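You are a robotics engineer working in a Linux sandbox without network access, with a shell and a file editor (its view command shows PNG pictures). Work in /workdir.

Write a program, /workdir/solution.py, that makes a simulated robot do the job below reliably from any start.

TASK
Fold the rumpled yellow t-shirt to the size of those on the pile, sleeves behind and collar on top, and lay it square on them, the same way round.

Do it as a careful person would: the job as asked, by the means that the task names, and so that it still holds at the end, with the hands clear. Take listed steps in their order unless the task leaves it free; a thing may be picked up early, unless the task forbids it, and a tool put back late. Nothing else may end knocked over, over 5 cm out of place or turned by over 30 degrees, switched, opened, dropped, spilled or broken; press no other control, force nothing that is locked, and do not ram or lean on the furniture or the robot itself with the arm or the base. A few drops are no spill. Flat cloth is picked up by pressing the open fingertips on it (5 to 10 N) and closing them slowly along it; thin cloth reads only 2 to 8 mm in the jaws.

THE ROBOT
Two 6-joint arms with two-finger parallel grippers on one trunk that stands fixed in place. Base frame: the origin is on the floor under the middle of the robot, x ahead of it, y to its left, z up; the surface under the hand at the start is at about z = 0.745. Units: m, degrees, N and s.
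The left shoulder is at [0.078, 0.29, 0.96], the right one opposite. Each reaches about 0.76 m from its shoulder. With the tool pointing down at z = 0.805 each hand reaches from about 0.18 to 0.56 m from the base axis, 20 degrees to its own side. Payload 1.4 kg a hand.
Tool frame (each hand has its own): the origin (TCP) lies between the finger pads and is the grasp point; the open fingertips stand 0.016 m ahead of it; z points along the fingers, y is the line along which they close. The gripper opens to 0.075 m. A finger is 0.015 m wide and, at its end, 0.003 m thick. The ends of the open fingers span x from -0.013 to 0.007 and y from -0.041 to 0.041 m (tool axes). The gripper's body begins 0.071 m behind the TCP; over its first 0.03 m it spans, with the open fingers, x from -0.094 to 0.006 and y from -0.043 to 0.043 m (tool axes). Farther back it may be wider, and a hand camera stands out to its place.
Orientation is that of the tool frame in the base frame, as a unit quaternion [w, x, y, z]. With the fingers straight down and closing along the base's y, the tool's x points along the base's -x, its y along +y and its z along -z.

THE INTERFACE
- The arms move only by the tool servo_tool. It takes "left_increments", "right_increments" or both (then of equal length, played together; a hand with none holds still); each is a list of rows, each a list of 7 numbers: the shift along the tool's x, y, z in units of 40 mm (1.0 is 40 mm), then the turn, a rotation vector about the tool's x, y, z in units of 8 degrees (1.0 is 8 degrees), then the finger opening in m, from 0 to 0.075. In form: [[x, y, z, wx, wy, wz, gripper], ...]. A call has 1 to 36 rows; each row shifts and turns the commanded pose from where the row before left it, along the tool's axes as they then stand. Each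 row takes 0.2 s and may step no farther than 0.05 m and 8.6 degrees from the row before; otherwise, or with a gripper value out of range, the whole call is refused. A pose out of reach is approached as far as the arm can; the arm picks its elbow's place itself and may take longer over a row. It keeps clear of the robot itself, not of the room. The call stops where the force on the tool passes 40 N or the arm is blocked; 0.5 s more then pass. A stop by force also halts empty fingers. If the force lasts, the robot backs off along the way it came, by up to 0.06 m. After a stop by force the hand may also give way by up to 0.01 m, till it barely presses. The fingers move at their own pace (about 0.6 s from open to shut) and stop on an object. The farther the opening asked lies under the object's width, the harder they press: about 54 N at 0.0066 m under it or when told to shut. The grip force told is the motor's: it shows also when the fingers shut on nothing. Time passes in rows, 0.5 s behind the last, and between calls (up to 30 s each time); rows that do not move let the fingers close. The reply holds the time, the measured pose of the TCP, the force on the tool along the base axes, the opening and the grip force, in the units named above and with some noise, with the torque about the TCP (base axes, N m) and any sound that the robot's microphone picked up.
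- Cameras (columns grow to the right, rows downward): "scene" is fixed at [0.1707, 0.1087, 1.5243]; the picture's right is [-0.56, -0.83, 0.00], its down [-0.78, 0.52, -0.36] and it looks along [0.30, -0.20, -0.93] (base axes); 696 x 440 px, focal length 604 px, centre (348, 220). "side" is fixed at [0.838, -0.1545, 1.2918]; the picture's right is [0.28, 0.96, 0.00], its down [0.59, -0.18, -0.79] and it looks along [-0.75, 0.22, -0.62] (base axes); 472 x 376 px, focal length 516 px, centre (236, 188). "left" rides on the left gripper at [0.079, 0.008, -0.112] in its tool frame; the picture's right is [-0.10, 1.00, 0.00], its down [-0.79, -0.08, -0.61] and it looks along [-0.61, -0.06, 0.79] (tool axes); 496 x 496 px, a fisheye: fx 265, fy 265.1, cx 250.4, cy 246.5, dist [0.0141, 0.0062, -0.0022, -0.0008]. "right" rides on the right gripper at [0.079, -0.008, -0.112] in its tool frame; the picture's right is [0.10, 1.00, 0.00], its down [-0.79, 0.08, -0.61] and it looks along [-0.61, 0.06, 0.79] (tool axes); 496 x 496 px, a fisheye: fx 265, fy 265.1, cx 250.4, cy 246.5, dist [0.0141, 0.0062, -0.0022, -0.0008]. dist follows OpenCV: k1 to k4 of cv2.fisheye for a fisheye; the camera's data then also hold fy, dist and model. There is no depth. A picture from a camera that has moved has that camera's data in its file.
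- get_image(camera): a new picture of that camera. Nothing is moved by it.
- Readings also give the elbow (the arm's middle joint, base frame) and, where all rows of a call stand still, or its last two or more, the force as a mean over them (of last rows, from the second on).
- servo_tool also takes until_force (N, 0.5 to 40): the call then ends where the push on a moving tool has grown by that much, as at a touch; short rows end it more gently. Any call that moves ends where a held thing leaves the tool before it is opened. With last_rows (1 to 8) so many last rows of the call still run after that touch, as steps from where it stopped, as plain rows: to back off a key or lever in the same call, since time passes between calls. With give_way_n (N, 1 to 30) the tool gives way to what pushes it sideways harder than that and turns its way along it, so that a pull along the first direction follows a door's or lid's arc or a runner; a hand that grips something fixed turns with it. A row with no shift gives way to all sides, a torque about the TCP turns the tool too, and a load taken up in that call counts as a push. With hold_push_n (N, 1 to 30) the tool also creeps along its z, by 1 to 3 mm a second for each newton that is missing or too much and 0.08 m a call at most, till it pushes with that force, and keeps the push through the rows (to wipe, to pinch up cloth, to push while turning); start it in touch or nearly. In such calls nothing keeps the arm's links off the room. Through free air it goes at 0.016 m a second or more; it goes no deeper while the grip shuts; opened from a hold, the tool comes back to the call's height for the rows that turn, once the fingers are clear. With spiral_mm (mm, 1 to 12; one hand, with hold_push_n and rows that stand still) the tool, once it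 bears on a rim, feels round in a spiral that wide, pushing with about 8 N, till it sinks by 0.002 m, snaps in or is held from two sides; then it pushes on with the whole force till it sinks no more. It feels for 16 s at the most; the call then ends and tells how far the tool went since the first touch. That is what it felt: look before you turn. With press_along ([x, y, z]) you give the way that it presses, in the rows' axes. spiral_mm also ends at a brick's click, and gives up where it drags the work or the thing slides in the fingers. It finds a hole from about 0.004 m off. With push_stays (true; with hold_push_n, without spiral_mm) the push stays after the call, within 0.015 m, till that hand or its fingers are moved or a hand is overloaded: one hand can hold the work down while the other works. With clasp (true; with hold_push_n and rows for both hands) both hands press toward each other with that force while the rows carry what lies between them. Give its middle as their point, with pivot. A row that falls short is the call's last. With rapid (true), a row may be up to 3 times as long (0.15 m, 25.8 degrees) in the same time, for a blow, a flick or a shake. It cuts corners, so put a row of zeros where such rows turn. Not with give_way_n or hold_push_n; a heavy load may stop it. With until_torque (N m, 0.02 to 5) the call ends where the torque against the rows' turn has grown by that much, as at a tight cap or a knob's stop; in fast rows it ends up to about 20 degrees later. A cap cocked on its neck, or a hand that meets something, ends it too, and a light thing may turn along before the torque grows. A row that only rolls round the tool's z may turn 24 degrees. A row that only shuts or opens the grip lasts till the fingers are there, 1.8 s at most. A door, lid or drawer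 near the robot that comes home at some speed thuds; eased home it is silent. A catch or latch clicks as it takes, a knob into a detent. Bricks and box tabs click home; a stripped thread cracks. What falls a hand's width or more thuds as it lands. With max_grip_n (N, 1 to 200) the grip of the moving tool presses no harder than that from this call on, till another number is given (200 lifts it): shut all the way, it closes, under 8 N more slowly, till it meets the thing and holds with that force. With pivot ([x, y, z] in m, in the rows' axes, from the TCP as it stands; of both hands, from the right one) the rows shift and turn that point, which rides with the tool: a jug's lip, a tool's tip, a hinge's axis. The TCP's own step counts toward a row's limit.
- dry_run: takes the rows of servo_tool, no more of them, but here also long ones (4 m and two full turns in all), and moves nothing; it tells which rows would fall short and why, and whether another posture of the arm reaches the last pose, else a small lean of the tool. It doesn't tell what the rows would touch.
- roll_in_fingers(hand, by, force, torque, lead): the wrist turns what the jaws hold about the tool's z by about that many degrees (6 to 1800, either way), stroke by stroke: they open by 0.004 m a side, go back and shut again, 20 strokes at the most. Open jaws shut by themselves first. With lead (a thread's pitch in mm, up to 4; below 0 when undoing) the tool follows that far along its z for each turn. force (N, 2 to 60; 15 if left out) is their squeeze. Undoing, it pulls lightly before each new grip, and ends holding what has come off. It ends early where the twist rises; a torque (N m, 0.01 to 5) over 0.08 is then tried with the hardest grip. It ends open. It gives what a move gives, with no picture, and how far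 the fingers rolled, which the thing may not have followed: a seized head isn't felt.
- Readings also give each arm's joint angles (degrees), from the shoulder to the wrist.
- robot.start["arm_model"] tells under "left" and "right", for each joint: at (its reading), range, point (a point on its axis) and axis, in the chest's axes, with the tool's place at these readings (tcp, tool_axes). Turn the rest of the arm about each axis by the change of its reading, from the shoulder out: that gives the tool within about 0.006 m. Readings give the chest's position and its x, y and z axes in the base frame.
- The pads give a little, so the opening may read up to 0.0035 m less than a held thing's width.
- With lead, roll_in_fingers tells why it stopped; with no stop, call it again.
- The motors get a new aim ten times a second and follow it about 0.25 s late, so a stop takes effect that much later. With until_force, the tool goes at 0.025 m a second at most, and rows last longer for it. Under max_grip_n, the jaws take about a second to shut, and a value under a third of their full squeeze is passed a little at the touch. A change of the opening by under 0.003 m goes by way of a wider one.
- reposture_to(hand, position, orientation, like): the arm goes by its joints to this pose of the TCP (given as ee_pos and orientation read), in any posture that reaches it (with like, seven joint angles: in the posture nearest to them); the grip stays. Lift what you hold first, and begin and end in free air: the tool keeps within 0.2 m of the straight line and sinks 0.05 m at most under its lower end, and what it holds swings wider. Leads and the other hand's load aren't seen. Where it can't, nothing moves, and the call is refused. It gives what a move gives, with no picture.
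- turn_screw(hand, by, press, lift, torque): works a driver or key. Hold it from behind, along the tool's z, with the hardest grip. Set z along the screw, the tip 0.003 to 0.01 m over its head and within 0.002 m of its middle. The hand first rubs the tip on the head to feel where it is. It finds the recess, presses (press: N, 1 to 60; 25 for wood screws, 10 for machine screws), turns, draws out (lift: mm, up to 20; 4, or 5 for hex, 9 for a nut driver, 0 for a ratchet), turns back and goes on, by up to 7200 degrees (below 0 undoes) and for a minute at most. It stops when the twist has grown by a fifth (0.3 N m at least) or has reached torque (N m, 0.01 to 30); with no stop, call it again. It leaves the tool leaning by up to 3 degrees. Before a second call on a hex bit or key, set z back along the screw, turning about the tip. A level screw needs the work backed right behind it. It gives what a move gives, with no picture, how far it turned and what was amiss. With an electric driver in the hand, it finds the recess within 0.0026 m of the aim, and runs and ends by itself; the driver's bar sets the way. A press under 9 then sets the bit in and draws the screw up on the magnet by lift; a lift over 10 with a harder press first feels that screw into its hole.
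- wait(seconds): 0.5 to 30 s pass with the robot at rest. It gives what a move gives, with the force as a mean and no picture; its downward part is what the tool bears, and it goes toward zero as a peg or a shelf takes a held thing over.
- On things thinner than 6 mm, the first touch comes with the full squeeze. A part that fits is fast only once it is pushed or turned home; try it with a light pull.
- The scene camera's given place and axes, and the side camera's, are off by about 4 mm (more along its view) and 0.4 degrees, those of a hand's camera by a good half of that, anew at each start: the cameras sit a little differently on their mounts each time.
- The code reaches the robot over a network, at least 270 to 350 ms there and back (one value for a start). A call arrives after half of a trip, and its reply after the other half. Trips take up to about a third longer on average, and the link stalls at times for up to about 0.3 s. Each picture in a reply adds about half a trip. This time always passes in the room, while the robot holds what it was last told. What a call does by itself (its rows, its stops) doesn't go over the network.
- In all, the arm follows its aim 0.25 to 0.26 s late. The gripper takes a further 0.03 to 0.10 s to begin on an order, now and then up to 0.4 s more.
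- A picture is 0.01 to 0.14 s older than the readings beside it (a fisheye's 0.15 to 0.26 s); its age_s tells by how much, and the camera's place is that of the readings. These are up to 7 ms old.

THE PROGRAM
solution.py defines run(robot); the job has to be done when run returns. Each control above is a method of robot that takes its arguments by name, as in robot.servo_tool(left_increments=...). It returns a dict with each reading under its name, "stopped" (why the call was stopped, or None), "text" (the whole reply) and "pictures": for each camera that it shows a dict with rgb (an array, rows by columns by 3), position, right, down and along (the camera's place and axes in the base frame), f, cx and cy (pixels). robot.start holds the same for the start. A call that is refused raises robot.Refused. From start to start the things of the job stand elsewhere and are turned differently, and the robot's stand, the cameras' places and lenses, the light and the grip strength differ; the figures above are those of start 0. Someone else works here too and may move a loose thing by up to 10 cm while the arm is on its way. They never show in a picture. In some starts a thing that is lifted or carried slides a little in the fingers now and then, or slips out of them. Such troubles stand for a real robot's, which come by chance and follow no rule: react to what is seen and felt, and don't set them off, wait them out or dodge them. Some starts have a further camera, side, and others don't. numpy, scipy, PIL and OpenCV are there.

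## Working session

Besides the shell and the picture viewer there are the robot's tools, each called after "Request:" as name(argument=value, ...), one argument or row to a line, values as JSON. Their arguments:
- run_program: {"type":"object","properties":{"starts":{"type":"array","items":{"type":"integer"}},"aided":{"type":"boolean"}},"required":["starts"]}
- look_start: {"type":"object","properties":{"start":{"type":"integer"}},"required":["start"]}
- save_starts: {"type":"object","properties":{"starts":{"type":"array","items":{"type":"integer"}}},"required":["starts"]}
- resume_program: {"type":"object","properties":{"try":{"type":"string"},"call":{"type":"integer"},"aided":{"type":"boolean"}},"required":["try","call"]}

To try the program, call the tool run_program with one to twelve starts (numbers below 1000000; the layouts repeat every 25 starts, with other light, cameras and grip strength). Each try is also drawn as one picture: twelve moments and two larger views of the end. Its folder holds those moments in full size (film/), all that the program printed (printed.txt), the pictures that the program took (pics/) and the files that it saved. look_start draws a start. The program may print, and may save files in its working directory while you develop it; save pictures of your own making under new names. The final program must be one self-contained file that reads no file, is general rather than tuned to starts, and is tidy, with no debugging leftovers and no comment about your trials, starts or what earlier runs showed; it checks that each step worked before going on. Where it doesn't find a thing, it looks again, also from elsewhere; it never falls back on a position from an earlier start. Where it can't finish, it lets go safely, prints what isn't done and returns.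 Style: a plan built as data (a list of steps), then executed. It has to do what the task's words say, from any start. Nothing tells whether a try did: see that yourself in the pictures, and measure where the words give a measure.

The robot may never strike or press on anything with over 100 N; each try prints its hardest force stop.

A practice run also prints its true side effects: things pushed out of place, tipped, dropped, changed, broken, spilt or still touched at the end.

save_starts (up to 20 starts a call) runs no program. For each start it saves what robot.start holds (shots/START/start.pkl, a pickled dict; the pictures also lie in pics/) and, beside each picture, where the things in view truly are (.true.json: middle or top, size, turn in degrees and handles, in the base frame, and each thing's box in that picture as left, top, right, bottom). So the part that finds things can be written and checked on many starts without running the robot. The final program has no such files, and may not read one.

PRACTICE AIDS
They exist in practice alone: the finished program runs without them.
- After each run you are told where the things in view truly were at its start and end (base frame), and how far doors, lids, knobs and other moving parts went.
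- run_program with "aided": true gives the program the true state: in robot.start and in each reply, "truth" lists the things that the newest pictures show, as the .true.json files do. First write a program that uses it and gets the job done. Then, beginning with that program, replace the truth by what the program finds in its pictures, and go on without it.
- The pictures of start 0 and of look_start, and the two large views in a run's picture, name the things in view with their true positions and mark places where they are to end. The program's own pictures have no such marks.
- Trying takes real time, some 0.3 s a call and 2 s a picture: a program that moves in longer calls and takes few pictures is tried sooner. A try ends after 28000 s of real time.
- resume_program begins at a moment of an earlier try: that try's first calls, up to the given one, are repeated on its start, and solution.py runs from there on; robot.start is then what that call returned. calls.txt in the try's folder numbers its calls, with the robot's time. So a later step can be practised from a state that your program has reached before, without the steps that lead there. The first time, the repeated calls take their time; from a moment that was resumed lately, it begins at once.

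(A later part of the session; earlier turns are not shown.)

```bash
cd /workdir; cat dev/core.py
```

```text
from dataclasses import dataclass

import cv2
import numpy as np
from scipy import ndimage
from scipy.optimize import least_squares, minimize
from scipy.spatial.transform import Rotation
from dbg import log, save, keep, ST  #dbg

HANDS = ("left", "right")
TABLE = 0.745               # height of the table top
TIP = 0.016                 # the fingertips stand this far ahead of the TCP
TOUCH = TABLE + TIP         # height of the TCP when the fingertips touch the table
UP = np.array([0.0, 0.0, 1.0])


# ---------------------------------------------------------------- geometry

def unit(v):
    return np.asarray(v, float) / (np.linalg.norm(v) + 1e-12)


def across(v):
    """The plane vector v, turned a quarter to the left."""
    return np.array([-v[1], v[0]])


def heading(v):
    return float(np.degrees(np.arctan2(v[1], v[0])))


def direction(degrees):
    return np.array([np.cos(np.radians(degrees)), np.sin(np.radians(degrees))])


def wrap(degrees, period=360.0):
    return (degrees + period / 2) % period - period / 2


def at(xy, z):
    return np.array([xy[0], xy[1], z], float)


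def turn(rotvec):
    return cv2.Rodrigues(np.asarray(rotvec, float))[0]


def turn_between(a, b):
    """The rotation vector, in base axes, that takes orientation a to b."""
    return Rotation.from_matrix(b @ a.T).as_rotvec()


def slope_of(function, steps):
    """The function's Jacobian, by differences over such steps."""
    return lambda x: np.array([(function(x + e) - function(x - e)) / (2 * e.sum()) for e in np.diag(steps)]).T


def tool(head=0.0, pitch=0.0, roll=0.0):
    """Fingers down, rolled about themselves, then pitched toward the heading."""
    angles = Rotation.from_euler("ZYZ", [head, -pitch, roll], degrees=True)
    return angles.as_matrix() @ np.diag([-1.0, 1.0, -1.0])


# ---------------------------------------------------------------- arms

class Arm:
    """One arm's kinematics, and how far its true pose lies from its readings."""

    JOINTS = [0, 1, 3, 4, 5, 6]
    MARGIN = np.radians([3, 3, 10, 2.5, 3, 4])
    # Spread of the unknown errors: joints, base tilt and shift, camera mount turn and shift.
    SPREAD = np.r_[[0.04] * 6, [0.006] * 2, [0.005] * 3, [0.004] * 3, [0.002] * 3]

    def __init__(self, name, start):
        model, chest = start["arm_model"][name], np.array([0.0, 0.0, 0.96])
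        self.name = name
        self.zero = np.radians(model["at"])[self.JOINTS]
        limits = np.radians(model["range"])[self.JOINTS]
        self.low, self.high = limits[:, 0] + self.MARGIN, limits[:, 1] - self.MARGIN
        self.points = np.array(model["point"])[self.JOINTS] + chest
        self.axes = np.array([unit(a) for a in np.array(model["axis"])[self.JOINTS]])
        self.tcp = np.array(model["tcp"]) + chest
        self.frame = Rotation.from_matrix(np.array(model["tool_axes"]).T).as_matrix()
        self.base = self.points[0, :2]
        self.errors, self.doubt = np.zeros(len(self.SPREAD)), np.diag(self.SPREAD ** 2)
        self.read(start)
        self.take_reading_as_command()
        self.grip = 0.075 if self.width > 0.02 else 0.0

    def read(self, reply):
        w, x, y, z = reply[f"{self.name}_orientation"]
        self.reading = (np.array(reply[f"{self.name}_ee_pos"]), Rotation.from_quat([x, y, z, w]).as_matrix())
        self.angles = np.radians(reply[f"{self.name}_joint angles"])[self.JOINTS]
        self.width = reply[f"{self.name}_gripper_width"]
        self.force = np.array(reply[f"{self.name}_contact_force"])

    def take_reading_as_command(self):
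        self.command, self.goal = self.reading, self.angles.copy()

    def chain(self, q):
        """Position and axes of the tool, and points and axes of the joints, by the plain model."""
        rot, shift, points, axes = np.eye(3), np.zeros(3), [], []
        for point, axis, angle in zip(self.points, self.axes, q - self.zero):
            points.append(rot @ point + shift)
            axes.append(rot @ axis)
            rot = rot @ turn(axis * angle)
            shift = points[-1] - rot @ point
        return rot @ self.tcp + shift, rot @ self.frame, np.array(points), np.array(axes)

    def true_chain(self, q):
        p, r, points, axes = self.chain(q + self.errors[:6])
        tilt = turn([*self.errors[6:8], 0.0])
        shift = self.points[0] - tilt @ self.points[0] + self.errors[8:11]
        return tilt @ p + shift, tilt @ r, points @ tilt.T + shift, axes @ tilt.T

    def pose(self):
        return self.true_chain(self.angles)[:2]

    def aim(self):
        return self.true_chain(self.goal)[:2]

    def bearing(self, p):
        return heading(np.asarray(p)[:2] - self.base)

    def reach(self, p):
        return float(np.linalg.norm(np.asarray(p)[:2] - self.base))

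    def solve(self, p, r, q=None, rounds=25):
        """Joint readings that bring the tool to p, turned as nearly like r as the joints allow."""
        q = np.clip(self.goal if q is None else q, self.low, self.high)
        for _ in range(rounds):
            here, frame, points, axes = self.true_chain(q)
            weigh = np.diag([0.03, 0.012, 0.02]) @ frame.T
            miss = np.r_[p - here, weigh @ turn_between(frame, r)]
            jac = np.vstack([np.cross(axes, here - points).T, weigh @ axes.T])
            free = np.ones(6, bool)
            for _ in range(3):
                j = jac * free
                step = np.linalg.solve(j.T @ j + 2e-5 * np.eye(6), j.T @ miss)
                stuck = (q <= self.low) & (step < 0) | (q >= self.high) & (step > 0)
                if not stuck.any():
                    break
                free &= ~stuck
            q = np.clip(q + step * min(1.0, 0.3 / (np.abs(step).max() + 1e-9)), self.low, self.high)
            if np.abs(step).max() < 5e-4:
                break
        return q

    def posture(self, p, r):
        """As solve, but starting from the posture that points the arm at p."""
        bearing = self.bearing(p)
        along = r[:, 2] @ at(direction(bearing), 0.0)
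        level = tool(bearing, np.degrees(np.arctan2(along, -r[2, 2])))
        roll = np.arctan2(r[:, 0] @ level[:, 1], r[:, 0] @ level[:, 0])
        q = self.solve(p, level, np.array([np.radians(bearing) * self.axes[0][2], 0.6, 1.7, 0.7, 1.57, 0.0]), 12)
        q[5] += roll * np.sign(self.axes[5] @ self.frame[:, 2])
        return self.solve(p, r, q, 30)

    def true_camera(self, picture):
        """The hand camera's picture with its true place and axes."""
        (p0, r0), (p, r) = self.reading, self.pose()
        rot = r @ turn(self.errors[11:14]) @ r0.T
        place = p + r @ (r0.T @ (picture["position"] - p0) + self.errors[14:17])
        return dict(picture, position=place, **{k: rot @ picture[k] for k in ("right", "down", "along")})

    def learn(self, place, correction, doubt):
        """Take in that the camera, thought to be at place, was found turned and shifted."""
        _, r, points, axes = self.true_chain(self.angles)
        eye = np.eye(3)

        def about(axis, point):
            return np.r_[axis, np.cross(axis, place - point)]

        def along(axis):
            return np.r_[0.0, 0.0, 0.0, axis]

        effect = np.array([about(a, p) for a, p in zip(axes, points)] + [about(a, points[0]) for a in eye[:2]]
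                          + [along(a) for a in eye] + [about(a, place) for a in r.T] + [along(a) for a in r.T]).T
        expected = effect @ self.doubt @ effect.T + doubt
        surprise = correction @ np.linalg.solve(expected, correction)
        log('learn', self.name, np.degrees(correction[:3]).round(1), (correction[3:] * 1000).round(), round(surprise, 1))  #dbg
        if surprise > 45:
            return False
        gain = self.doubt @ effect.T @ np.linalg.inv(expected)
        self.errors = self.errors + gain @ correction
        self.doubt = self.doubt - gain @ effect @ self.doubt
        return True


class Trouble(Exception):
    """A step went wrong; the hands may still hold something."""


@dataclass
class To:
    """Where one hand is to be at the end of a leg; what is None stays as it is."""
    p: object = None
    r: object = None
    grip: object = None


@dataclass
class Leg:
    """One straight piece of a movement of one hand or both."""
    hands: dict
    step: float = 0.04      # metres a row at most
    rows: int = 1           # rows at least


class Body:
    """Both arms: turns legs into rows, plays them and takes pictures."""

    def __init__(self, robot):
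        self.robot = robot
        self.arms = {h: Arm(h, robot.start) for h in HANDS}
        self.time = robot.start["time_s"]
        self.adrift = set()

    def _postures(self, legs, hands):
        """For every row: each hand's joint angles and grip."""
        now = {h: (self.arms[h].goal, self.arms[h].grip) for h in hands}
        for leg in legs:
            tracks, count = {}, leg.rows
            for h in hands:
                arm, (q, grip), to = self.arms[h], now[h], leg.hands.get(h, To())
                p, r = arm.true_chain(q)[:2]
                last = q
                if to.p is not None or to.r is not None:
                    last = arm.posture(p if to.p is None else np.asarray(to.p, float), r if to.r is None else to.r)
                end, frame = arm.true_chain(last)[:2]
                angle = max(np.linalg.norm(turn_between(r, frame)), abs(last - q)[4:].max())
                tracks[h] = (p, end, q, last, grip, grip if to.grip is None else to.grip)
                count = max(count, int(np.ceil(np.linalg.norm(end - p) / leg.step)),
                            int(np.ceil(np.degrees(angle) / max(8.0, 200 * leg.step))))
            for share in np.arange(1, count + 1) / count:
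                for h, (p, end, q, last, grip, last_grip) in tracks.items():
                    between = q + share * (last - q)
                    frame = self.arms[h].true_chain(between)[1]
                    now[h] = (self.arms[h].solve(p + share * (end - p), frame, between), grip + share * (last_grip - grip))
                yield dict(now)

    def _rows(self, legs):
        """For every row and hand: the seven numbers, the pose then commanded, and the joint angles."""
        hands = [h for h in HANDS if any(h in leg.hands for leg in legs)]
        pose = {h: self.arms[h].command for h in hands}
        rows = []
        for posture in self._postures(legs, hands):
            ends = {h: self.arms[h].chain(posture[h][0])[:2] for h in hands}
            swing = {h: turn_between(pose[h][1], ends[h][1]) for h in hands}
            parts = int(max(max(np.linalg.norm(ends[h][0] - pose[h][0]) / 0.148,
                                np.degrees(np.linalg.norm(swing[h])) / 25.5) for h in hands)) + 1
            shift = {h: (ends[h][0] - pose[h][0]) / parts for h in hands}
            for _ in range(parts):
                rows.append({})
                for h in hands:
                    p, r = pose[h]
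                    numbers = [*(r.T @ shift[h] / 0.04), *(np.degrees(r.T @ swing[h]) / parts / 8),
                               min(max(posture[h][1], 0.0), 0.075)]
                    pose[h] = (p + shift[h], turn(swing[h] / parts) @ r)
                    rows[-1][h] = ([float(v) for v in numbers], pose[h], posture[h][0])
        return rows

    @staticmethod
    def _increments(rows):
        return {f"{h}_increments": [row[h][0] for row in rows] for h in rows[0]}

    def falling_short(self, *legs):
        """The hands that would not get through these legs, for the trunk or the other arm."""
        rows = self._rows(legs)
        text = self.robot.dry_run(**self._increments(rows[:36]))["text"]
        ST['calls'] += 1; log(f"#{ST['calls']} dry", len(rows), text[:400].replace('\n', ' / ') if 'fall short' in text else 'ok')  #dbg
        return [h for h in HANDS if f"{h} hand would fall short" in text]

    def move(self, *legs):
        """Play the legs in as few calls as may be."""
        rows = self._rows(legs)
        for first in range(0, len(rows), 36):
            batch = rows[first:first + 36]
            increments = self._increments(batch)
            steps = np.vstack(list(increments.values()))
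            rapid = np.linalg.norm(steps[:, :3], axis=1).max() > 1.24 or np.linalg.norm(steps[:, 3:6], axis=1).max() > 1.07
            reply = self.robot.servo_tool(**increments, rapid=bool(rapid))
            self._read(reply)
            for h, (numbers, command, goal) in batch[-1].items():
                self.arms[h].command, self.arms[h].goal, self.arms[h].grip = command, goal, numbers[6]
            keep(self, reply, batch)  #dbg
            if reply["stopped"] or "out of reach" in reply["text"]:
                for h in batch[-1]:
                    self.arms[h].take_reading_as_command()
                    self.adrift.add(h)
                raise Trouble(reply["stopped"] or "a pose was out of reach")

    def _read(self, reply):
        self.time = reply["time_s"]
        for arm in self.arms.values():
            arm.read(reply)

    def settle(self):
        """After a call that was cut short the commanded pose is unknown: set it anew, in free air."""
        for h in sorted(self.adrift):
            arm = self.arms[h]
            arm.take_reading_as_command()
            x, y, z, w = Rotation.from_matrix(arm.command[1]).as_quat().tolist()
            try:
                self._read(self.robot.reposture_to(hand=h, position=arm.command[0].tolist(), orientation=[w, x, y, z]))
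                ST['calls'] += 1; log(f"#{ST['calls']} reposture", h, ((arm.reading[0] - arm.command[0]) * 1000).round())  #dbg
            except self.robot.Refused as refusal:
                print(f"The {h} hand's pose was not set anew: {refusal}")
        self.adrift.clear()

    def picture(self, camera):
        reply = self.robot.get_image(camera=camera)
        picture = reply["pictures"][camera]
        picture = self.arms[camera].true_camera(picture) if camera in self.arms else picture
        keep(self, reply, picture=picture, camera=camera)  #dbg
        return picture


# ---------------------------------------------------------------- the table seen from above

CELL = 0.002                        # metres a cell of the map
CORNER = np.array([0.86, 0.62])     # x and y of the map's first cell; rows run to -x, columns to -y
SHAPE = (380, 570)


def to_cell(xy):
    """Column and row on the map."""
    return ((CORNER - np.asarray(xy)[..., :2]) / CELL)[..., ::-1]


def to_table(cell):
    return CORNER - np.asarray(cell, float)[..., ::-1] * CELL


def cells_of(mask):
    """Table places of a mask's cells."""
    return CORNER - np.argwhere(mask) * CELL


def sample(image, cells):
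    cells = np.asarray(cells, np.float32)
    flat = cells.reshape(-1, cells.shape[-2], 2)
    return cv2.remap(image, flat, None, cv2.INTER_LINEAR).reshape(cells.shape[:-1])


def disc(radius):
    size = 2 * int(round(radius / CELL)) + 1
    return cv2.getStructuringElement(cv2.MORPH_ELLIPSE, (size, size))


def morph(mask, operation, radius):
    return cv2.morphologyEx(mask.astype(np.uint8), operation, disc(radius)) > 0


def largest(mask):
    labels, count = ndimage.label(mask)
    return labels == 1 + np.argmax(np.bincount(labels.ravel())[1:]) if count else mask


def project(picture, points):
    """Pixel places of points in the base frame."""
    axes = np.array([picture["right"], picture["down"], picture["along"]])
    x, y, z = np.moveaxis((points - picture["position"]) @ axes.T, -1, 0)
    if picture.get("model") == "fisheye":
        off = np.hypot(x, y) + 1e-9
        angle = np.arctan2(off, z)
        bent = angle * np.polyval([*picture["dist"][::-1], 1.0], angle ** 2)
        scale = np.where(angle < 1.05, bent / off, 1e4)
    else:
        scale = 1 / np.maximum(z, 1e-4)
    return np.stack([picture["cx"] + picture["f"] * x * scale,
                     picture["cy"] + picture.get("fy", picture["f"]) * y * scale], -1)


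class View:
    """A picture laid onto the plane at height z, with its cells sorted by colour."""

    def __init__(self, picture, z=TABLE):
        self.picture, self.z = picture, z
        grid = to_table(np.stack(np.meshgrid(np.arange(SHAPE[1]), np.arange(SHAPE[0])), -1))
        grid = np.dstack([grid, np.full(SHAPE, z)])
        pixels = project(picture, grid).astype(np.float32)
        self.rgb = cv2.remap(np.ascontiguousarray(picture["rgb"]), pixels, None, cv2.INTER_LINEAR)
        inside = ((pixels > 1) & (pixels < np.array(picture["rgb"].shape[1::-1]) - 2)).all(-1)
        rays = np.linalg.norm(grid - picture["position"], axis=-1)
        self.blur = rays ** 2 / (picture["position"][2] - z) / picture["f"]     # metres a pixel, at worst
        red, green, blue = np.moveaxis(cv2.GaussianBlur(self.rgb.astype(np.float32), (0, 0), 0.8) + 8, -1, 0)
        warm, golden = np.log(red / green), np.log(green / blue)
        tint = golden - 1.5 * warm
        woody = inside & (red > 70) & (warm > 0.05) & (warm < 0.55) & (golden > 0.2) & (abs(tint) < 0.32)
        woody = woody if woody.any() else np.ones(SHAPE, bool)
        tint -= np.median(tint[woody])
        self.light = np.log(red + green + blue)
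        self.yellow = inside & (tint > 0.24) & (golden > 0.35) & (red > 36)
        self.wood = (inside & (abs(tint) < 0.17) & (golden > 0.6 * np.median(golden[woody]))
                     & (red > 0.4 * np.median(red[woody])))
        self.red = inside & (warm > 0.62) & (tint < -0.6) & (red > 45)
        self.blue = inside & (warm < -0.05) & (golden < -0.15)
        self.brown = inside & ~self.yellow & (warm > 0.05) & (golden > 0.12) & (red < 0.62 * np.median(red[woody]))
        self.inside = inside

    def grain(self):
        """The wood's grain at even contrast, and where it is seen."""
        seen = morph(morph(self.wood, cv2.MORPH_CLOSE, CELL), cv2.MORPH_ERODE, 0.006).astype(np.float32)

        def smooth(image, sigma):
            return cv2.GaussianBlur(image * seen, (0, 0), sigma) / (cv2.GaussianBlur(seen, (0, 0), sigma) + 1e-3)

        detail = smooth(self.light, 1.0) - smooth(self.light, 5.0)
        return detail / np.sqrt(smooth(detail ** 2, 10.0) + 1e-4) * seen, seen > 0


def match_grain(view, reference, span):
    """The turn and shift of a camera that lay its view of the grain on the reference's, and their doubt."""
    (grain, seen), (wanted, known) = view.grain(), reference
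    usable = np.argwhere(seen & known & (view.blur < 0.005))
    if len(usable) < 3000:
        return None
    rows, columns = usable[np.random.default_rng(0).choice(len(usable), 4000)].T
    place, values = view.picture["position"], grain[rows, columns]
    rays = np.c_[to_table(np.c_[columns, rows]), np.full(len(rows), TABLE)] - place
    pivot = place + 0.13 * view.picture["along"]

    def found(rot, shift, count=None):
        origin = (pivot + (place - pivot) @ np.swapaxes(rot, -1, -2) + shift)[..., None, :]
        turned = rays[:count] @ np.swapaxes(rot, -1, -2)
        return sample(wanted, to_cell(origin + turned * (TABLE - origin[..., 2:]) / turned[..., 2:]))

    def misfit(x):
        return np.r_[found(turn(x[:3]), x[3:]) - values, x[3:] / 0.006]

    ticks = np.radians(np.arange(-span, span + 0.01, 0.7))
    turns = np.stack(np.meshgrid(ticks, ticks, ticks), -1).reshape(-1, 3)
    scores = np.concatenate([found(Rotation.from_rotvec(part).as_matrix(), 0.0, 500) @ values[:500]
                             for part in np.array_split(turns, len(turns) // 1000 + 1)])
    guesses = []
    for guess in turns[np.argsort(-scores)[:300]]:
        if len(guesses) < 8 and all(np.linalg.norm(guess - other) > np.radians(1.5) for other in guesses):
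            guesses.append(guess)
    fits = [least_squares(misfit, np.r_[guess, 0, 0, 0], slope_of(misfit, [2e-3] * 3 + [1e-3] * 3),
                          x_scale=[1, 1, 1, 0.4, 0.4, 0.4], max_nfev=20) for guess in guesses]
    best = min(fits, key=lambda fit: fit.cost)
    agreement = np.corrcoef(found(turn(best.x[:3]), best.x[3:]), values)[0, 1]
    log('   grain', round(agreement, 2), len(usable), np.degrees(best.x[:3]).round(1), (best.x[3:] * 1000).round())  #dbg
    if not agreement > 0.72:
        return None
    to_camera = np.eye(6)
    to_camera[3:, :3] = np.cross(np.eye(3), place - pivot).T
    doubt = np.linalg.inv(best.jac.T @ best.jac) * 4 + np.diag(np.r_[[0.0022] * 3, [0.0013] * 3] ** 2)
    return to_camera @ best.x, to_camera @ doubt @ to_camera.T


def moved(picture, correction):
    """The picture, with its camera turned and shifted."""
    axes = {k: turn(correction[:3]) @ picture[k] for k in ("right", "down", "along")}
    return dict(picture, position=picture["position"] + correction[3:], **axes)


def shirt_mask(views):
    """Cells that some view shows yellow and hardly any shows as bare table."""
    votes, against = np.zeros(SHAPE), np.zeros(SHAPE)
    for view in views:
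        weight = 1 / np.maximum(view.blur, 0.0015) ** 2
        votes += weight * view.yellow
        against += weight * (view.wood | view.red | view.blue)
    mask = morph(votes > 2.0 * against, cv2.MORPH_OPEN, 0.004)
    return ndimage.binary_fill_holes(largest(morph(mask, cv2.MORPH_CLOSE, 0.004)))
```

```bash
cd /workdir; cat dev/shirt.py
```

```text
from core import *

# Half the flat shirt's outline: (to the side of its middle, down from the top of the collar).
HALF = np.array([(0.0, 0.010), (0.035, 0.008), (0.052, 0.0), (0.135, 0.040), (0.245, 0.106), (0.200, 0.184),
                 (0.160, 0.183), (0.160, 0.425), (0.0, 0.425)])
LENGTH = HALF[-1, 1]


def whole(half):
    return np.vstack([half, half[-2:0:-1] * [-1, 1]])


OUTLINE = whole(HALF)
TAPERED = whole(np.array([*HALF[:7], (0.09, LENGTH), HALF[8]]))     # with the hem's corners folded in


@dataclass
class Frame:
    """Where a garment lies: the top of its collar, and the heading from hem to collar."""
    top: np.ndarray
    head: float

    @property
    def up(self):
        return direction(self.head)

    @property
    def left(self):
        return across(self.up)

    def place(self, side, down):
        return self.top + np.multiply.outer(side, self.left) - np.multiply.outer(down, self.up)

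    def measure(self, xy):
        return (xy - self.top) @ self.left, (self.top - xy) @ self.up


def fill(polygon):
    canvas = np.zeros(SHAPE, np.uint8)
    cv2.fillPoly(canvas, [np.round(to_cell(polygon) * 16).astype(np.int32)], 1, shift=4)
    return canvas > 0


def signed_distance(mask):
    inside = mask.astype(np.uint8)
    return CELL * (cv2.distanceTransform(1 - inside, cv2.DIST_L2, 5) - cv2.distanceTransform(inside, cv2.DIST_L2, 5))


def along_outline(polygon, gap=0.008):
    ends = np.roll(polygon, -1, 0)
    return np.vstack([np.linspace(a, b, max(int(np.linalg.norm(b - a) / gap), 1), endpoint=False) for a, b in zip(polygon, ends)])


def area(mask):
    return np.count_nonzero(mask) * CELL ** 2


def overlap(a, b):
    return np.count_nonzero(a & b) / max(np.count_nonzero(a | b), 1)


def fit_outline(mask, outline, heads=range(0, 360, 30)):
    """An outline laid on the mask: the share that they have in common, and its frame."""
    distance, rim, middle = signed_distance(mask), along_outline(outline), cells_of(mask).mean(0)

    def misfit(x):
        return sample(distance, to_cell(Frame(x[:2], x[2]).place(*rim.T)))

    fits = []
    for head in heads:
        x = least_squares(misfit, np.r_[middle + outline[:, 1].max() / 2 * direction(head), head],
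                          slope_of(misfit, [0.002, 0.002, 0.5]), loss="cauchy", f_scale=0.008,
                          x_scale=[1, 1, 250], max_nfev=25).x
        frame = Frame(x[:2], wrap(x[2]))
        fits.append((overlap(fill(frame.place(*outline.T)), mask), frame))
    return max(fits, key=lambda fit: fit[0])


def folded_outline(width, length):
    """The outline of a shirt folded to this size."""
    side = width / 2
    return whole(np.array([*HALF[:3], (side, np.interp(side, *HALF[2:4].T)), (side, length), (0.0, length)]))


def fit_pile(views, outline, heads=range(0, 360, 90)):
    """The outline laid over what shows red and off what shows bare: the share that agrees, and its frame."""
    red = largest(morph(np.any([view.red for view in views], 0), cv2.MORPH_OPEN, 0.004))
    if area(red) < 0.01:
        return 0.0, None
    bare = np.any([view.wood | view.blue for view in views], 0)
    evidence = cv2.GaussianBlur(red.astype(np.float32) - bare, (0, 0), 1.5)
    home = Frame(np.array([0.5, 0.0]), 0.0)
    points = np.transpose(home.measure(cells_of(fill(home.place(*outline.T)))))[::3]
    middle, axis = cells_of(red).mean(0), cv2.minAreaRect(cells_of(red).astype(np.float32))[2]

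    def frame(x):
        return Frame(x[:2] + points[:, 1].mean() * direction(x[2]), wrap(x[2]))

    fits = []
    for head in heads:
        x = np.r_[middle, axis + head]
        fits.append(minimize(lambda v: -sample(evidence, to_cell(frame(v).place(*points.T))).mean(), x, method="Nelder-Mead",
                             options=dict(initial_simplex=np.vstack([x, x + np.diag([0.01, 0.01, 5.0])]), maxfev=120)))
    log('   pile fits', [(round(-f.fun, 3), round(wrap(f.x[2]))) for f in fits])  #dbg
    best = min(fits, key=lambda fit: fit.fun)
    return -best.fun, frame(best.x)


CENTRE = np.array([0.0, 0.2])


def cut(polygon, normal, offset):
    """The part of a polygon on the near side of a line."""
    beyond, kept = polygon @ normal - offset, []
    for a, b, from_a, from_b in zip(polygon, np.roll(polygon, -1, 0), beyond, np.roll(beyond, -1)):
        if from_a <= 0:
            kept.append(a)
        if from_a * from_b < 0:
            kept.append(a + (b - a) * from_a / (from_a - from_b))
    return np.array(kept).reshape(-1, 2)


@dataclass
class Lie:
    """A shirt that lies flat but for one fold: all beyond a line is turned over."""
    frame: Frame
    way: float          # heading of the line's normal, in the shirt's own measures
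    offset: float       # from the shirt's centre to the line

    def _line(self):
        normal = direction(self.way)
        return normal, self.offset + CENTRE @ normal

    def beyond(self, points):
        normal, offset = self._line()
        return points @ normal - offset

    def place(self, points):
        shift = 2 * np.multiply.outer(np.maximum(self.beyond(points), 0.0), direction(self.way))
        return self.frame.place(*(points - shift).T)

    def parts(self):
        normal, offset = self._line()
        return [self.place(part) for part in (cut(OUTLINE, normal, offset), cut(OUTLINE, -normal, -offset)) if len(part) > 2]

    def shape(self, shrink=1):
        canvas = np.zeros((SHAPE[0] // shrink, SHAPE[1] // shrink), np.uint8)
        for part in self.parts():
            cv2.fillPoly(canvas, [np.round(to_cell(part) * 16 / shrink).astype(np.int32)], 1, shift=4)
        return canvas > 0

    def single(self, point):
        """Whether this point of the shirt lies neither on nor under another part of it."""
        twin = point - 2 * self.beyond(point) * direction(self.way)
        return cv2.pointPolygonTest(OUTLINE.astype(np.float32), tuple(map(float, twin)), True) < -0.01


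def fit_folded(mask):
    """The once-folded shirt that best explains the mask, after the share that they have in common."""
    coarse, middle, count = mask[::2, ::2], cells_of(mask).mean(0), np.count_nonzero(mask)
    heads, guesses = np.arange(0, 360, 10), []
    turns = np.array([[direction(-h), across(direction(-h))] for h in heads])
    home = Frame(np.array([0.7, 0.05]), 0.0)
    for way in range(0, 360, 15):
        for offset in np.arange(0.0, 0.26, 0.025):
            points = CORNER - np.argwhere(Lie(home, way, offset).shape(5)) * 5 * CELL
            centre, size = points.mean(0), 25 * len(points) * 0.93
            placed = middle + np.einsum("hij,pj->hpi", turns, points[::3] - centre)
            common = sample(mask.astype(np.float32), to_cell(placed)).mean(1) * size
            best = np.argmax(common)
            guesses.append((common[best] / (size + count - common[best]),
                            [*(middle + turns[best] @ (home.top - centre)), heads[best], way, offset]))
    guesses.sort(key=lambda guess: -guess[0])

    def lie(x):
        return Lie(Frame(np.array(x[:2]), wrap(x[2])), x[3], x[4])

    seeds, fits = [], []
    for _, x in guesses:
        marks = lie(x).place(OUTLINE)
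        if len(seeds) < 10 and all(np.abs(marks - other).max() > 0.07 for other in seeds):
            seeds.append(marks)
            simplex = np.vstack([x, x + np.diag([0.012, 0.012, 4.0, 7.0, 0.012])])
            fit = minimize(lambda v: -overlap(lie(v).shape(2), coarse), x, method="Nelder-Mead",
                           options=dict(initial_simplex=simplex, maxfev=160))
            fits.append((-fit.fun, lie(fit.x)))
    return max(fits, key=lambda fit: fit[0])


@dataclass
class Edge:
    """A place on the cloth's outline, and the way from there into the cloth."""
    xy: np.ndarray
    inward: np.ndarray


def around(cells, xy, radius):
    return cells[np.linalg.norm(cells - xy, axis=1) < radius]


def tip_near(mask, guess, inward, radius=0.075):
    """The cloth's outermost place near the guess; None if it has no free end there."""
    cells = around(cells_of(mask), guess, radius)
    if len(cells) < 60:
        return None
    depth = (cells - guess) @ inward
    tip = cells[depth < depth.min() + 0.005].mean(0) - 0.003 * inward
    return Edge(tip, inward) if np.linalg.norm(tip - guess) < radius - 0.015 else None


def tips(mask):
    """The cloth's outermost places, all round."""
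    cells, found = cells_of(mask), []
    for head in range(0, 360, 10):
        tip = cells[np.argmax(cells @ direction(head))]
        if all(np.linalg.norm(tip - other.xy) > 0.03 for other in found):
            found.append(Edge(tip, unit(around(cells, tip, 0.05).mean(0) - tip)))
    return found


def free_ends(mask, lie):
    """The hem's corners and the cuffs that lie free, by name and side."""
    model, ends = cells_of(lie.shape()), {}
    for name, (side, down), slack in (("hem", HALF[7], 0.035), ("cuff", 0.65 * HALF[4] + 0.35 * HALF[5], 0.06)):
        for sign in (1, -1):
            point = np.array([sign * side, down])
            guess = lie.place(point)
            near = around(model, guess, 0.05)
            if len(near) * CELL ** 2 < 0.005 and (lie.single(point) or abs(lie.beyond(point)) < slack):
                tip = tip_near(mask, guess, unit(near.mean(0) - guess), 0.04 + slack)
                if tip:
                    ends[name, sign] = tip
    return ends


def hem_corners(mask, a, b):
    """The hem's corners near these places, left and right as seen toward the collar; none if they aren't a hem's."""
    cells = around(cells_of(mask), (a + b) / 2, 0.12)
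    if len(cells) < 1000:
        return []
    up = across(unit(b - a))
    if (cells.mean(0) - (a + b) / 2) @ up < 0:
        a, b, up = b, a, -up
    corners = [tip_near(mask, xy, unit(up - sign * across(up))) for xy, sign in ((a, 1), (b, -1))]
    return corners if all(corners) and 0.25 < np.linalg.norm(corners[0].xy - corners[1].xy) < 0.37 else []


def rim(mask, start, way):
    """The cloth's last place along a line."""
    cells = cells_of(mask) - start
    along = cells[abs(cells @ across(way)) < 0.005] @ way
    if not len(along):
        raise Trouble("an edge of the shirt is not where it should be")
    return start + along.max() * way


def print_mask(views):
    """Dark patches wholly within the yellow, from the view that shows most of them."""
    patches = [morph(view.brown & ndimage.binary_fill_holes(view.yellow), cv2.MORPH_OPEN, 0.004) for view in views]
    return max(patches, key=np.count_nonzero)
```

```bash
cd /workdir; sed -n 1,420p dev/job.py
```

```text
from shirt import *
import dbg  #dbg

# ---------------------------------------------------------------- movements

SIDE = {"left": 1, "right": -1}
FAST = 0.10                 # metres a row in free air
PILE_TOP = TABLE + 0.042
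PILE_SIZE = (0.184, 0.224)  # width and length of a folded shirt
FOLDED = folded_outline(*PILE_SIZE)
TIME_LIMIT = 900.0

PARK = {"left": To([0.17, 0.47, 1.02], tool(35, 15), 0.0), "right": To([0.17, -0.47, 1.02], tool(-35, 15), 0.0)}
LOOK = {"left": To([0.37, 0.37, 1.10], tool(-30, 22, -60), 0.0), "right": To([0.37, -0.16, 1.10], tool(30, 22, 60), 0.0)}
ASIDE = {"left": To([0.22, 0.40, 1.05], tool(20, 15, -50)), "right": To([0.22, -0.40, 1.05], tool(-20, 15, 50))}
OVER_PILE = [{**LOOK, "right": To([0.38, -0.27, 1.10], tool(15, 24, -100), 0.0)},
             {**LOOK, "right": To([0.38, -0.27, 1.10], tool(-15, 24, 100), 0.0)}]
SIGHTS = [
    LOOK,
    {"left": To([0.25, 0.26, 0.96], tool(-60, 15)), "right": To([0.30, -0.28, 0.96], tool(60, 15))},
    {"left": To([0.55, 0.20, 0.92], tool(-15, 20, -30)), "right": To([0.53, -0.12, 0.92], tool(20, 20, 30))},
    {"left": To([0.36, 0.16, 0.96], tool(0, 10, 20)), "right": To([0.30, -0.08, 0.90], tool(10, 5, -10))},
]


@dataclass
class Grip:
    """How one hand is to pinch an edge."""
    edge: Edge
    heads: tuple            # the tool leans toward one of these headings, rather the first, and closes across it
    lean: float = 0.0       # degrees at least
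    depth: float = 0.028    # how far into the cloth the pinch reaches
    opening: float = 0.04
    scoop: float = 0.0      # degrees by which the outer finger is tipped down
    z: float = TABLE


@dataclass
class Line:
    """Where the two hands stand: their middle, and the heading from the right one to the left."""
    middle: tuple
    head: float = 90.0

    def ends(self, width):
        return {h: np.array(self.middle) + s * width / 2 * direction(self.head) for h, s in SIDE.items()}


@dataclass
class Lay:
    """The shirt hangs from both hands at one line and is drawn out over the table to another."""
    name: str
    hang: Line
    end: Line
    heads: tuple            # of the left and the right tool at the end
    width: float
    length: float


def tips_at(r, xy, z, grip=None):
    return To(at(xy, z) - TIP * r[:, 2], r, grip)


def fingertips(arm):
    p, r = arm.pose()
    return p + TIP * r[:, 2]


def end_grip(edge, z=TABLE):
    """A pinch across a tip of the cloth."""
    return Grip(edge, tuple(sorted((heading(edge.inward), heading(-edge.inward)), key=abs)), 0, 0.016, 0.05, z=z)


def corner_grip(edge, twist):
    """A pinch along the diagonal of one of the hem's corners."""
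    return Grip(edge, (heading(edge.inward) + twist, heading(edge.inward) - twist), 12, 0.032, 0.045)


def tool_choices(arm, xy, heads, lean=0.0):
    """Tool axes that reach this place of the table with both fingertips level, the best first."""
    bearing, reach = arm.bearing(xy), arm.reach(xy)
    options, given = [], []
    for off in range(-112, 113, 4):
        facing = np.cos(np.radians(off))
        pitches = [p for p in np.arange(lean, 47, 2) if reach + 0.043 * (facing - 1) - 0.0047 * p * facing < 0.455]
        off_trunk = abs(np.cos(np.radians(bearing + off))) <= np.interp(xy[0], [0.21, 0.29], [0.25, 1.0])
        if pitches and off_trunk:
            astray = min(abs(wrap(bearing + off - head)) + 25 * rank for rank, head in enumerate(heads))
            options.append((astray + 0.6 * pitches[0] + 0.12 * abs(off + 30 * SIDE[arm.name]), bearing + off, pitches[0]))
    for _, head, pitch in sorted(options):
        if all(abs(head - other) > 14 for other in given):
            to = tips_at(tool(head, pitch), xy, TABLE + 0.03)
            p, r = arm.true_chain(arm.posture(to.p, to.r))[:2]
            if np.linalg.norm(p - to.p) < 0.002 and np.linalg.norm(turn_between(r, to.r)) < 0.06:
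                given.append(head)
                log('   axes', arm.name, np.round(xy, 3), 'wanted', np.round(wrap(np.array(heads))), 'got', round(head), pitch)  #dbg
                yield to.r


def best_tool(arm, xy, heads, lean=0.0):
    return next(tool_choices(arm, xy, heads, lean), tool(arm.bearing(xy), 46))


def hanging(arm, xy, z):
    """The hand holds something up high, its camera to the outside."""
    pitch = np.interp(arm.reach(xy), [0.2, 0.7], [58, 85]) + (z - 1.2) * 100
    roll = np.interp(arm.reach(xy), [0.25, 0.4], [0, -60 * SIDE[arm.name]])
    return tips_at(tool(0.8 * arm.bearing(xy), min(pitch, 88), roll), xy, z)


def carrying(arms, frame, down, z, half):
    """Both hands hold one edge of the folded shirt, across the frame, leaning toward each other."""
    poses = {}
    for h, s in SIDE.items():
        xy = frame.place(s * half, down)
        bearing, reach = arms[h].bearing(xy), arms[h].reach(xy)
        head = np.clip(wrap(frame.head - s * 85 - bearing), *np.interp(reach, [0.42, 0.62], [100, 20]) * np.array([-1, 1])) + bearing
        pitch = np.interp(reach, [0.5, 0.7], [24, 51]) + (z - 0.8) * np.interp(reach, [0.3, 0.6], [-40, 60])
        forward = np.radians(np.interp(z, [0.8, 1.0], [0, 22]) * np.interp(reach, [0.35, 0.55], [1, 0]))
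        poses[h] = tips_at(turn(forward * np.cross(at(direction(bearing), 0.0), UP)) @ tool(head, pitch), xy, z)
    return poses


def shake(poses, stroke):
    down = Leg({h: To(np.array(to.p) - stroke * UP) for h, to in poses.items()}, 0.14)
    return [down, Leg(poses, 0.14)] * 2


def pinch_legs(arms, grips, axes):
    """Come down astride the edge, press on it and close along the table."""
    stages = [{} for _ in range(5)]
    for h, grip in grips.items():
        way = at(grip.edge.inward, 0.0)
        r = turn(np.radians(grip.scoop) * np.cross(way, UP)) @ axes[h]
        span, slant = grip.opening * abs(r[:, 1] @ way), grip.opening / 2 * abs(r[2, 1]) * UP
        touch = at(grip.edge.xy, grip.z) + (grip.depth - span / 2) * way + slant - TIP * r[:, 2]
        sink = np.interp(arms[h].reach(touch), [0.25, 0.55], [0.010, 0.018])
        # A pressing arm gives way outward from its shoulder, so the push is aimed back by as much.
        pressed = touch - sink * UP - 0.55 * sink * at(direction(arms[h].bearing(touch)), 0.0)
        poses = [To(touch + 0.07 * UP, r, grip.opening), To(touch + 0.06 * UP, r), To(touch + 0.012 * UP, r),
                 To(pressed, r), To(pressed + 0.25 * span * way - slant + 0.001 * UP, r, 0.0)]
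        for stage, pose in zip(stages, poses):
            stage[h] = pose
    return [Leg(stages[0], FAST), Leg(stages[1]), Leg(stages[2]), Leg(stages[3], rows=2), Leg(stages[4], rows=4)]


def release_legs(ends, z, sweep, opening=0.035):
    """Let go at each hand's (axes, place, way), stroke the freed end flat along the way, and rise."""
    def stage(along, height, grip=None):
        return {h: tips_at(r, xy + along * way, z + height, grip) for h, (r, xy, way) in ends.items()}

    return [Leg(stage(0.008, 0.004, opening), rows=3), Leg(stage(0.008 + sweep, 0.002), 0.02), Leg(stage(0.014 + sweep, 0.075))]


def fold_legs(arms, ends, height, z, sweep):
    """Carry what is pinched over in an arc to each hand's (axes, place), and let it go there."""
    starts = {h: (arms[h].aim()[1], fingertips(arms[h])[:2]) for h in ends}
    legs, count = [], 6 if height < 0.1 else 8
    for share in np.arange(1, count + 1) / count:
        along = 0.3 * (1 - np.cos(np.pi * share)) + 0.4 * share
        level = TABLE + (z - TABLE) * share + height * np.sin(np.pi * share)
        legs.append(Leg({h: tips_at(turn(share * turn_between(r, ends[h][0])) @ r, xy + (ends[h][1] - xy) * along, level)
                         for h, (r, xy) in starts.items()}, 0.035))
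    return legs + release_legs({h: (r, xy, unit(xy - starts[h][1])) for h, (r, xy) in ends.items()}, z, sweep)


# ---------------------------------------------------------------- the job

class Unfinished(Exception):
    """The job cannot be brought to its end."""


class Job:
    def __init__(self, robot):
        self.body = Body(robot)
        self.arms, self.move = self.body.arms, self.body.move
        self.grain = self.pile = self.views = self.mask = self.frame = None
        self.moves = []         # the unfolding moves made so far
        self.put_down = {}      # where each hand let go at the end of the last one

    # ---- looking

    def hand_view(self, hand, z):
        """A hand camera's view, set right by the grain of the table where that shows."""
        picture = self.body.picture(hand)
        found = match_grain(View(picture), self.grain, 1.4)
        return View(moved(picture, found[0]) if found else picture, z)

    def survey(self, z=TABLE + 0.003):
        """Find the shirt, from all three cameras; if it doesn't show, from elsewhere."""
        for sight in [LOOK, *OVER_PILE, *SIGHTS[1:]]:
            self.move(Leg(sight, FAST), Leg({}, rows=2))
            self.views = [View(self.body.picture("scene"), z)] + [self.hand_view(h, z) for h in HANDS]
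            self.mask = shirt_mask(self.views)
            dbg.truth(); save('survey', dbg.draw(self.views, self.mask)); dbg.state(self)  #dbg
            if area(self.mask) > 0.008:
                return
        raise Unfinished("the yellow shirt is nowhere to be seen")

    def calibrate(self):
        """Learn how the arms truly stand, by matching the table's grain between the cameras."""
        self.move(Leg(PARK, FAST))
        self.grain = View(self.body.picture("scene")).grain()
        learnt = dict.fromkeys(HANDS, 0)
        for sight in SIGHTS:
            self.move(Leg(sight, FAST), Leg({}, rows=2))
            for h, arm in self.arms.items():
                view = View(self.body.picture(h))
                found = match_grain(view, self.grain, 3.5 if learnt[h] else 8.4)
                if found:
                    learnt[h] += arm.learn(view.picture["position"], *found)
        for h in HANDS:
            if not learnt[h]:
                print(f"The {h} arm could not be calibrated and goes by its readings.")

    def look_at_pile(self, z, sights=OVER_PILE):
        views = []
        for sight in sights:
            self.move(Leg(sight, FAST), Leg({}, rows=2))
            views.append(self.hand_view("right", z))
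        return views

    def find_pile(self):
        for sights in (OVER_PILE, SIGHTS):
            views = self.look_at_pile(PILE_TOP - 0.007, sights)
            share, frame = fit_pile(views, FOLDED)
            log('pile', share, frame, ST.get('pile')); save('pile', dbg.draw(views, fill(frame.place(*FOLDED.T)) if frame else None))  #dbg
            if share > 0.8:
                self.pile = frame
                return
        raise Unfinished("the pile is nowhere to be seen")

    # ---- holding

    def holds(self, hand):
        return self.arms[hand].grip < 0.001 and self.arms[hand].width > 0.0008

    def reach_for(self, grips):
        """The legs that make these pinches; None if the arms cannot."""
        choices = {h: tool_choices(self.arms[h], g.edge.xy + g.depth / 2 * g.edge.inward, g.heads, g.lean)
                   for h, g in grips.items()}
        axes, short = {}, list(grips)
        for _ in range(6):
            axes.update({h: next(choices[h], None) for h in short if h in grips})
            if any(r is None for r in axes.values()):
                break
            legs = pinch_legs(self.arms, grips, axes)
            short = self.body.falling_short(*legs)
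            if not short:
                return legs
        return None

    def pinch(self, grips, legs=None):
        legs = legs or self.reach_for(grips)
        if not legs:
            raise Trouble("the place to pinch is out of reach")
        self.move(*legs)
        if not all(self.holds(h) for h in grips):
            raise Trouble("a pinch came up empty")

    def carry(self, *legs):
        """Move with cloth in hand, and make sure that it is still there."""
        hands = [h for h in HANDS if self.holds(h)]
        self.move(*legs)
        if not all(self.holds(h) for h in hands):
            raise Trouble("the cloth slipped out of the fingers")

    def let_go(self):
        """Put down whatever the hands hold, and bring them into free air."""
        for _ in range(3):
            try:
                low = [h for h in HANDS if fingertips(self.arms[h])[2] < PILE_TOP + 0.06]
                if low:
                    self.move(Leg({h: To(self.arms[h].pose()[0] + 0.008 * UP, grip=0.04) for h in low}, rows=3),
                              Leg({h: To(self.arms[h].pose()[0] + 0.12 * UP) for h in low}))
                self.body.settle()
                if any(self.holds(h) for h in HANDS):
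                    places = Line((0.40, 0.15)).ends(0.26)
                    self.move(Leg({h: hanging(self.arms[h], xy, 1.2) for h, xy in places.items()}, 0.07),
                              Leg({h: tips_at(tool(0, 15), xy, TABLE + 0.05) for h, xy in places.items()}, 0.06),
                              Leg({h: To(grip=0.05) for h in HANDS}))
                self.move(Leg(LOOK, 0.07))
                return
            except Trouble as trouble:
                print(f"While letting go: {trouble}")

    # ---- unfolding

    def room(self):
        """How far to the left the work has to move to keep off the pile."""
        return float(np.clip(self.pile.place(*FOLDED.T)[:, 1].max() + 0.14, 0.0, 0.10))

    def hem_lay(self, name):
        shift = self.room()
        course = {"away": (Line((0.195, 0.155 + shift)), Line((0.640, 0.075 + 0.3 * shift), 80), (-38, 35)),
                  "toward": (Line((0.70, 0.13 + 0.3 * shift)), Line((0.26, 0.13 + shift)), (-105, 105)),
                  "aside": (Line((0.46, 0.20), 50), Line((0.43, -0.02 + shift), 0), (-55, 100))}[name]
        return Lay(name, *course, 0.297, 0.42)

    def spread_lay(self, name, width, length):
        y = max(0.12, width / 2 - 0.10) + self.room()
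        return Lay(name, Line((0.68, y)), Line((0.27, y)), (-105, 105), width, length)

    def hem_moves(self, corners, face_up):
        """Ways to turn the shirt over by its hem; the last only serves to change hands."""
        if len(corners) == 2:
            keeps = dict(zip(HANDS, corners if face_up else corners[::-1]))
            for name, edges in (("away" if face_up else "toward", keeps), ("aside", dict(zip(HANDS[::-1], keeps.values())))):
                if edges["left"].xy[1] > edges["right"].xy[1] - 0.09:
                    twist = 90 if face_up == (name == "aside") else -90
                    yield {h: corner_grip(edge, SIDE[h] * twist) for h, edge in edges.items()}, self.hem_lay(name)

    def pair_moves(self, name, a, b, width, length):
        """Ways to spread the shirt between two of its ends."""
        for left, right in sorted([(a, b), (b, a)], key=lambda pair: -pair[0].xy[1]):
            if left.xy[1] > right.xy[1] - 0.09:
                yield {"left": end_grip(left), "right": end_grip(right)}, self.spread_lay(name, width, length)

    def unfolding_moves(self):
        """What could be done with the shirt as it lies, as grips and a lay, the most useful first."""
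        last = self.moves[-1] if self.moves else None
        stuck = self.moves[-4:].count(last) == 4 or "string" not in self.moves[-7:]
        if last == "aside":
            yield from self.hem_moves(hem_corners(self.mask, *self.put_down.values()), True)
        ends = {}
        if area(self.mask) > 0.068 and not stuck:
            share, lie = fit_folded(self.mask)
            ends = free_ends(self.mask, lie) if share > 0.79 else {}
            log('   fit', round(share, 2), round(area(self.mask), 3), lie, {k: e.xy.round(3).tolist() for k, e in ends.items()}, round(area(print_mask(self.views)) * 1e4))  #dbg
        if ("hem", 1) in ends and ("hem", -1) in ends:
            corners = hem_corners(self.mask, ends["hem", 1].xy, ends["hem", -1].xy)
            yield from self.hem_moves(corners, area(print_mask(self.views)) > 0.0004)
        for sign in (1, -1):
            if ("hem", sign) in ends and ("cuff", sign) in ends and "side" not in self.moves[-2:]:
                yield from self.pair_moves("side", ends["hem", sign], ends["cuff", sign], 0.30, 0.46)
        if ("cuff", 1) in ends and ("cuff", -1) in ends and last != "cuffs":
            yield from self.pair_moves("cuffs", ends["cuff", 1], ends["cuff", -1], 0.43, 0.37)
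        outer = tips(self.mask)
        origin = self.put_down.get("left") if last == "string" else None
        origin = cells_of(self.mask).mean(0) if origin is None else origin
        outer.sort(key=lambda tip: -np.linalg.norm(tip.xy - origin))
        if self.moves[-2:] == ["string"] * 2:
            held = max(outer, key=lambda tip: np.linalg.norm(tip.xy - outer[0].xy))
            length = np.linalg.norm(held.xy - outer[0].xy)
            log('   string', round(length, 3))  #dbg
            if length > (0.42 if self.moves[-3:] == ["string"] * 3 else 0.455):
                yield from self.pair_moves("diagonal", held, outer[0], max(length - 0.025, 0.46), 0.37)
        for hand in HANDS:
            for tip in [*ends.values(), *outer[:8]]:
                on_pile = fill(self.pile.place(*FOLDED.T))[tuple(to_cell(tip.xy + 0.02 * tip.inward).astype(int)[::-1])]
                yield {hand: end_grip(tip, PILE_TOP if on_pile else TABLE)}, None

    def string_out(self, hand):
        """Shake the shirt out from the one hand that holds it, and draw it out along the table."""
        other, shift = HANDS[hand == "left"], self.room()
        top, end = np.array([0.47, -0.05 + shift]), np.array([0.33, 0.40 + shift] if hand == "left" else [0.38, 0.10])
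        high = {hand: To(at(top, 1.30), tool(self.arms[hand].bearing(top), 85))}
        r, way = tool(self.arms[hand].bearing(end) * 0.5, 5), unit(end - top)
        self.carry(Leg({hand: To(self.arms[hand].pose()[0] + 0.10 * UP), other: ASIDE[other]}, 0.07), Leg(high, 0.07),
                   *shake(high, 0.08), Leg({hand: tips_at(r, end - 0.05 * way, TABLE + 0.07)}, 0.06),
                   Leg({hand: tips_at(r, end, TABLE + 0.02)}))
        self.move(*release_legs({hand: (r, end, way)}, TABLE + 0.02, 0.012, 0.05))
        self.put_down = {hand: end}

    def lay(self, lay):
        """Shake the shirt out between both hands, and lay it down."""
        def held(line, height):
            return {h: hanging(self.arms[h], xy, TABLE + lay.length + height) for h, xy in line.ends(lay.width).items()}

        ends = lay.end.ends(lay.width - 0.012)
        back = across(direction(lay.end.head))
        back *= np.sign(back @ np.subtract(lay.hang.middle, lay.end.middle))
        inward = {h: unit(back - s * direction(lay.end.head)) for h, s in SIDE.items()}
        axes = {h: best_tool(self.arms[h], ends[h] - 0.02 * back, (head,), 10) for h, head in zip(HANDS, lay.heads)}
        high = held(Line((0.47, 0.13)), 0.07)
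        self.carry(Leg({h: To(self.arms[h].pose()[0] + 0.08 * UP) for h in HANDS}, 0.06), Leg(high, 0.07), *shake(high, 0.06),
                   Leg(held(lay.hang, 0.05), 0.05), Leg(held(lay.hang, 0.02), rows=2))
        self.move(Leg(held(lay.hang, -0.01)),
                  Leg({h: tips_at(axes[h], xy + 0.07 * back, TABLE + 0.03) for h, xy in lay.end.ends(lay.width).items()}, 0.05),
                  Leg({h: tips_at(axes[h], ends[h], TABLE + 0.012) for h in HANDS}, 0.025),
                  *release_legs({h: (axes[h], ends[h], unit(-back - inward[h])) for h in HANDS}, TABLE + 0.012, 0.02))
        self.put_down = {h: ends[h] - 0.025 * inward[h] for h in HANDS}

    def lies_ready(self):
        """Whether the shirt lies flat and face down, its sleeves out and its collar toward the robot."""
        if area(self.mask) < 0.11:
            return False
        share, self.frame = fit_outline(self.mask, OUTLINE)
        side, down = self.frame.measure(cells_of(self.mask))
        log('   flat', round(share, 3), round(area(self.mask), 3), self.frame, side.min().round(3), side.max().round(3), round(area(print_mask(self.views)) * 1e4))  #dbg
        return (share > 0.87 and min(side.max(), -side.min()) > 0.2 and area(print_mask(self.views)) < 0.0004
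                and abs(wrap(self.frame.head - 168)) < 16 and 0.205 < self.frame.top[0] < 0.285)

    def lay_out(self):
        self.survey()
        while not self.lies_ready():
            if self.body.time > TIME_LIMIT:
                raise Unfinished("the shirt did not come to lie flat in time")
            for grips, lay in self.unfolding_moves():
                log('MOVE?', lay.name if lay else 'string', {h: g.edge.xy.round(3).tolist() for h, g in grips.items()})  #dbg
                legs = self.reach_for(grips)
                if legs:
                    break
            else:
                raise Unfinished("no end of the shirt can be reached")
            self.moves.append("failed")
            self.pinch(grips, legs)
            if lay:
                self.lay(lay)
            else:
                self.string_out(*grips)
            self.moves[-1] = lay.name if lay else "string"
            self.survey()
        self.moves.append("folded")

    # ---- folding; the shirt's collar is toward the robot, so each hand works at the side opposite in sign

    def refit(self, outline, z, least, failure):
        """Look at the shirt and make sure that it has this outline."""
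        self.survey(z)
        share, self.frame = fit_outline(self.mask, outline, [self.frame.head])
```

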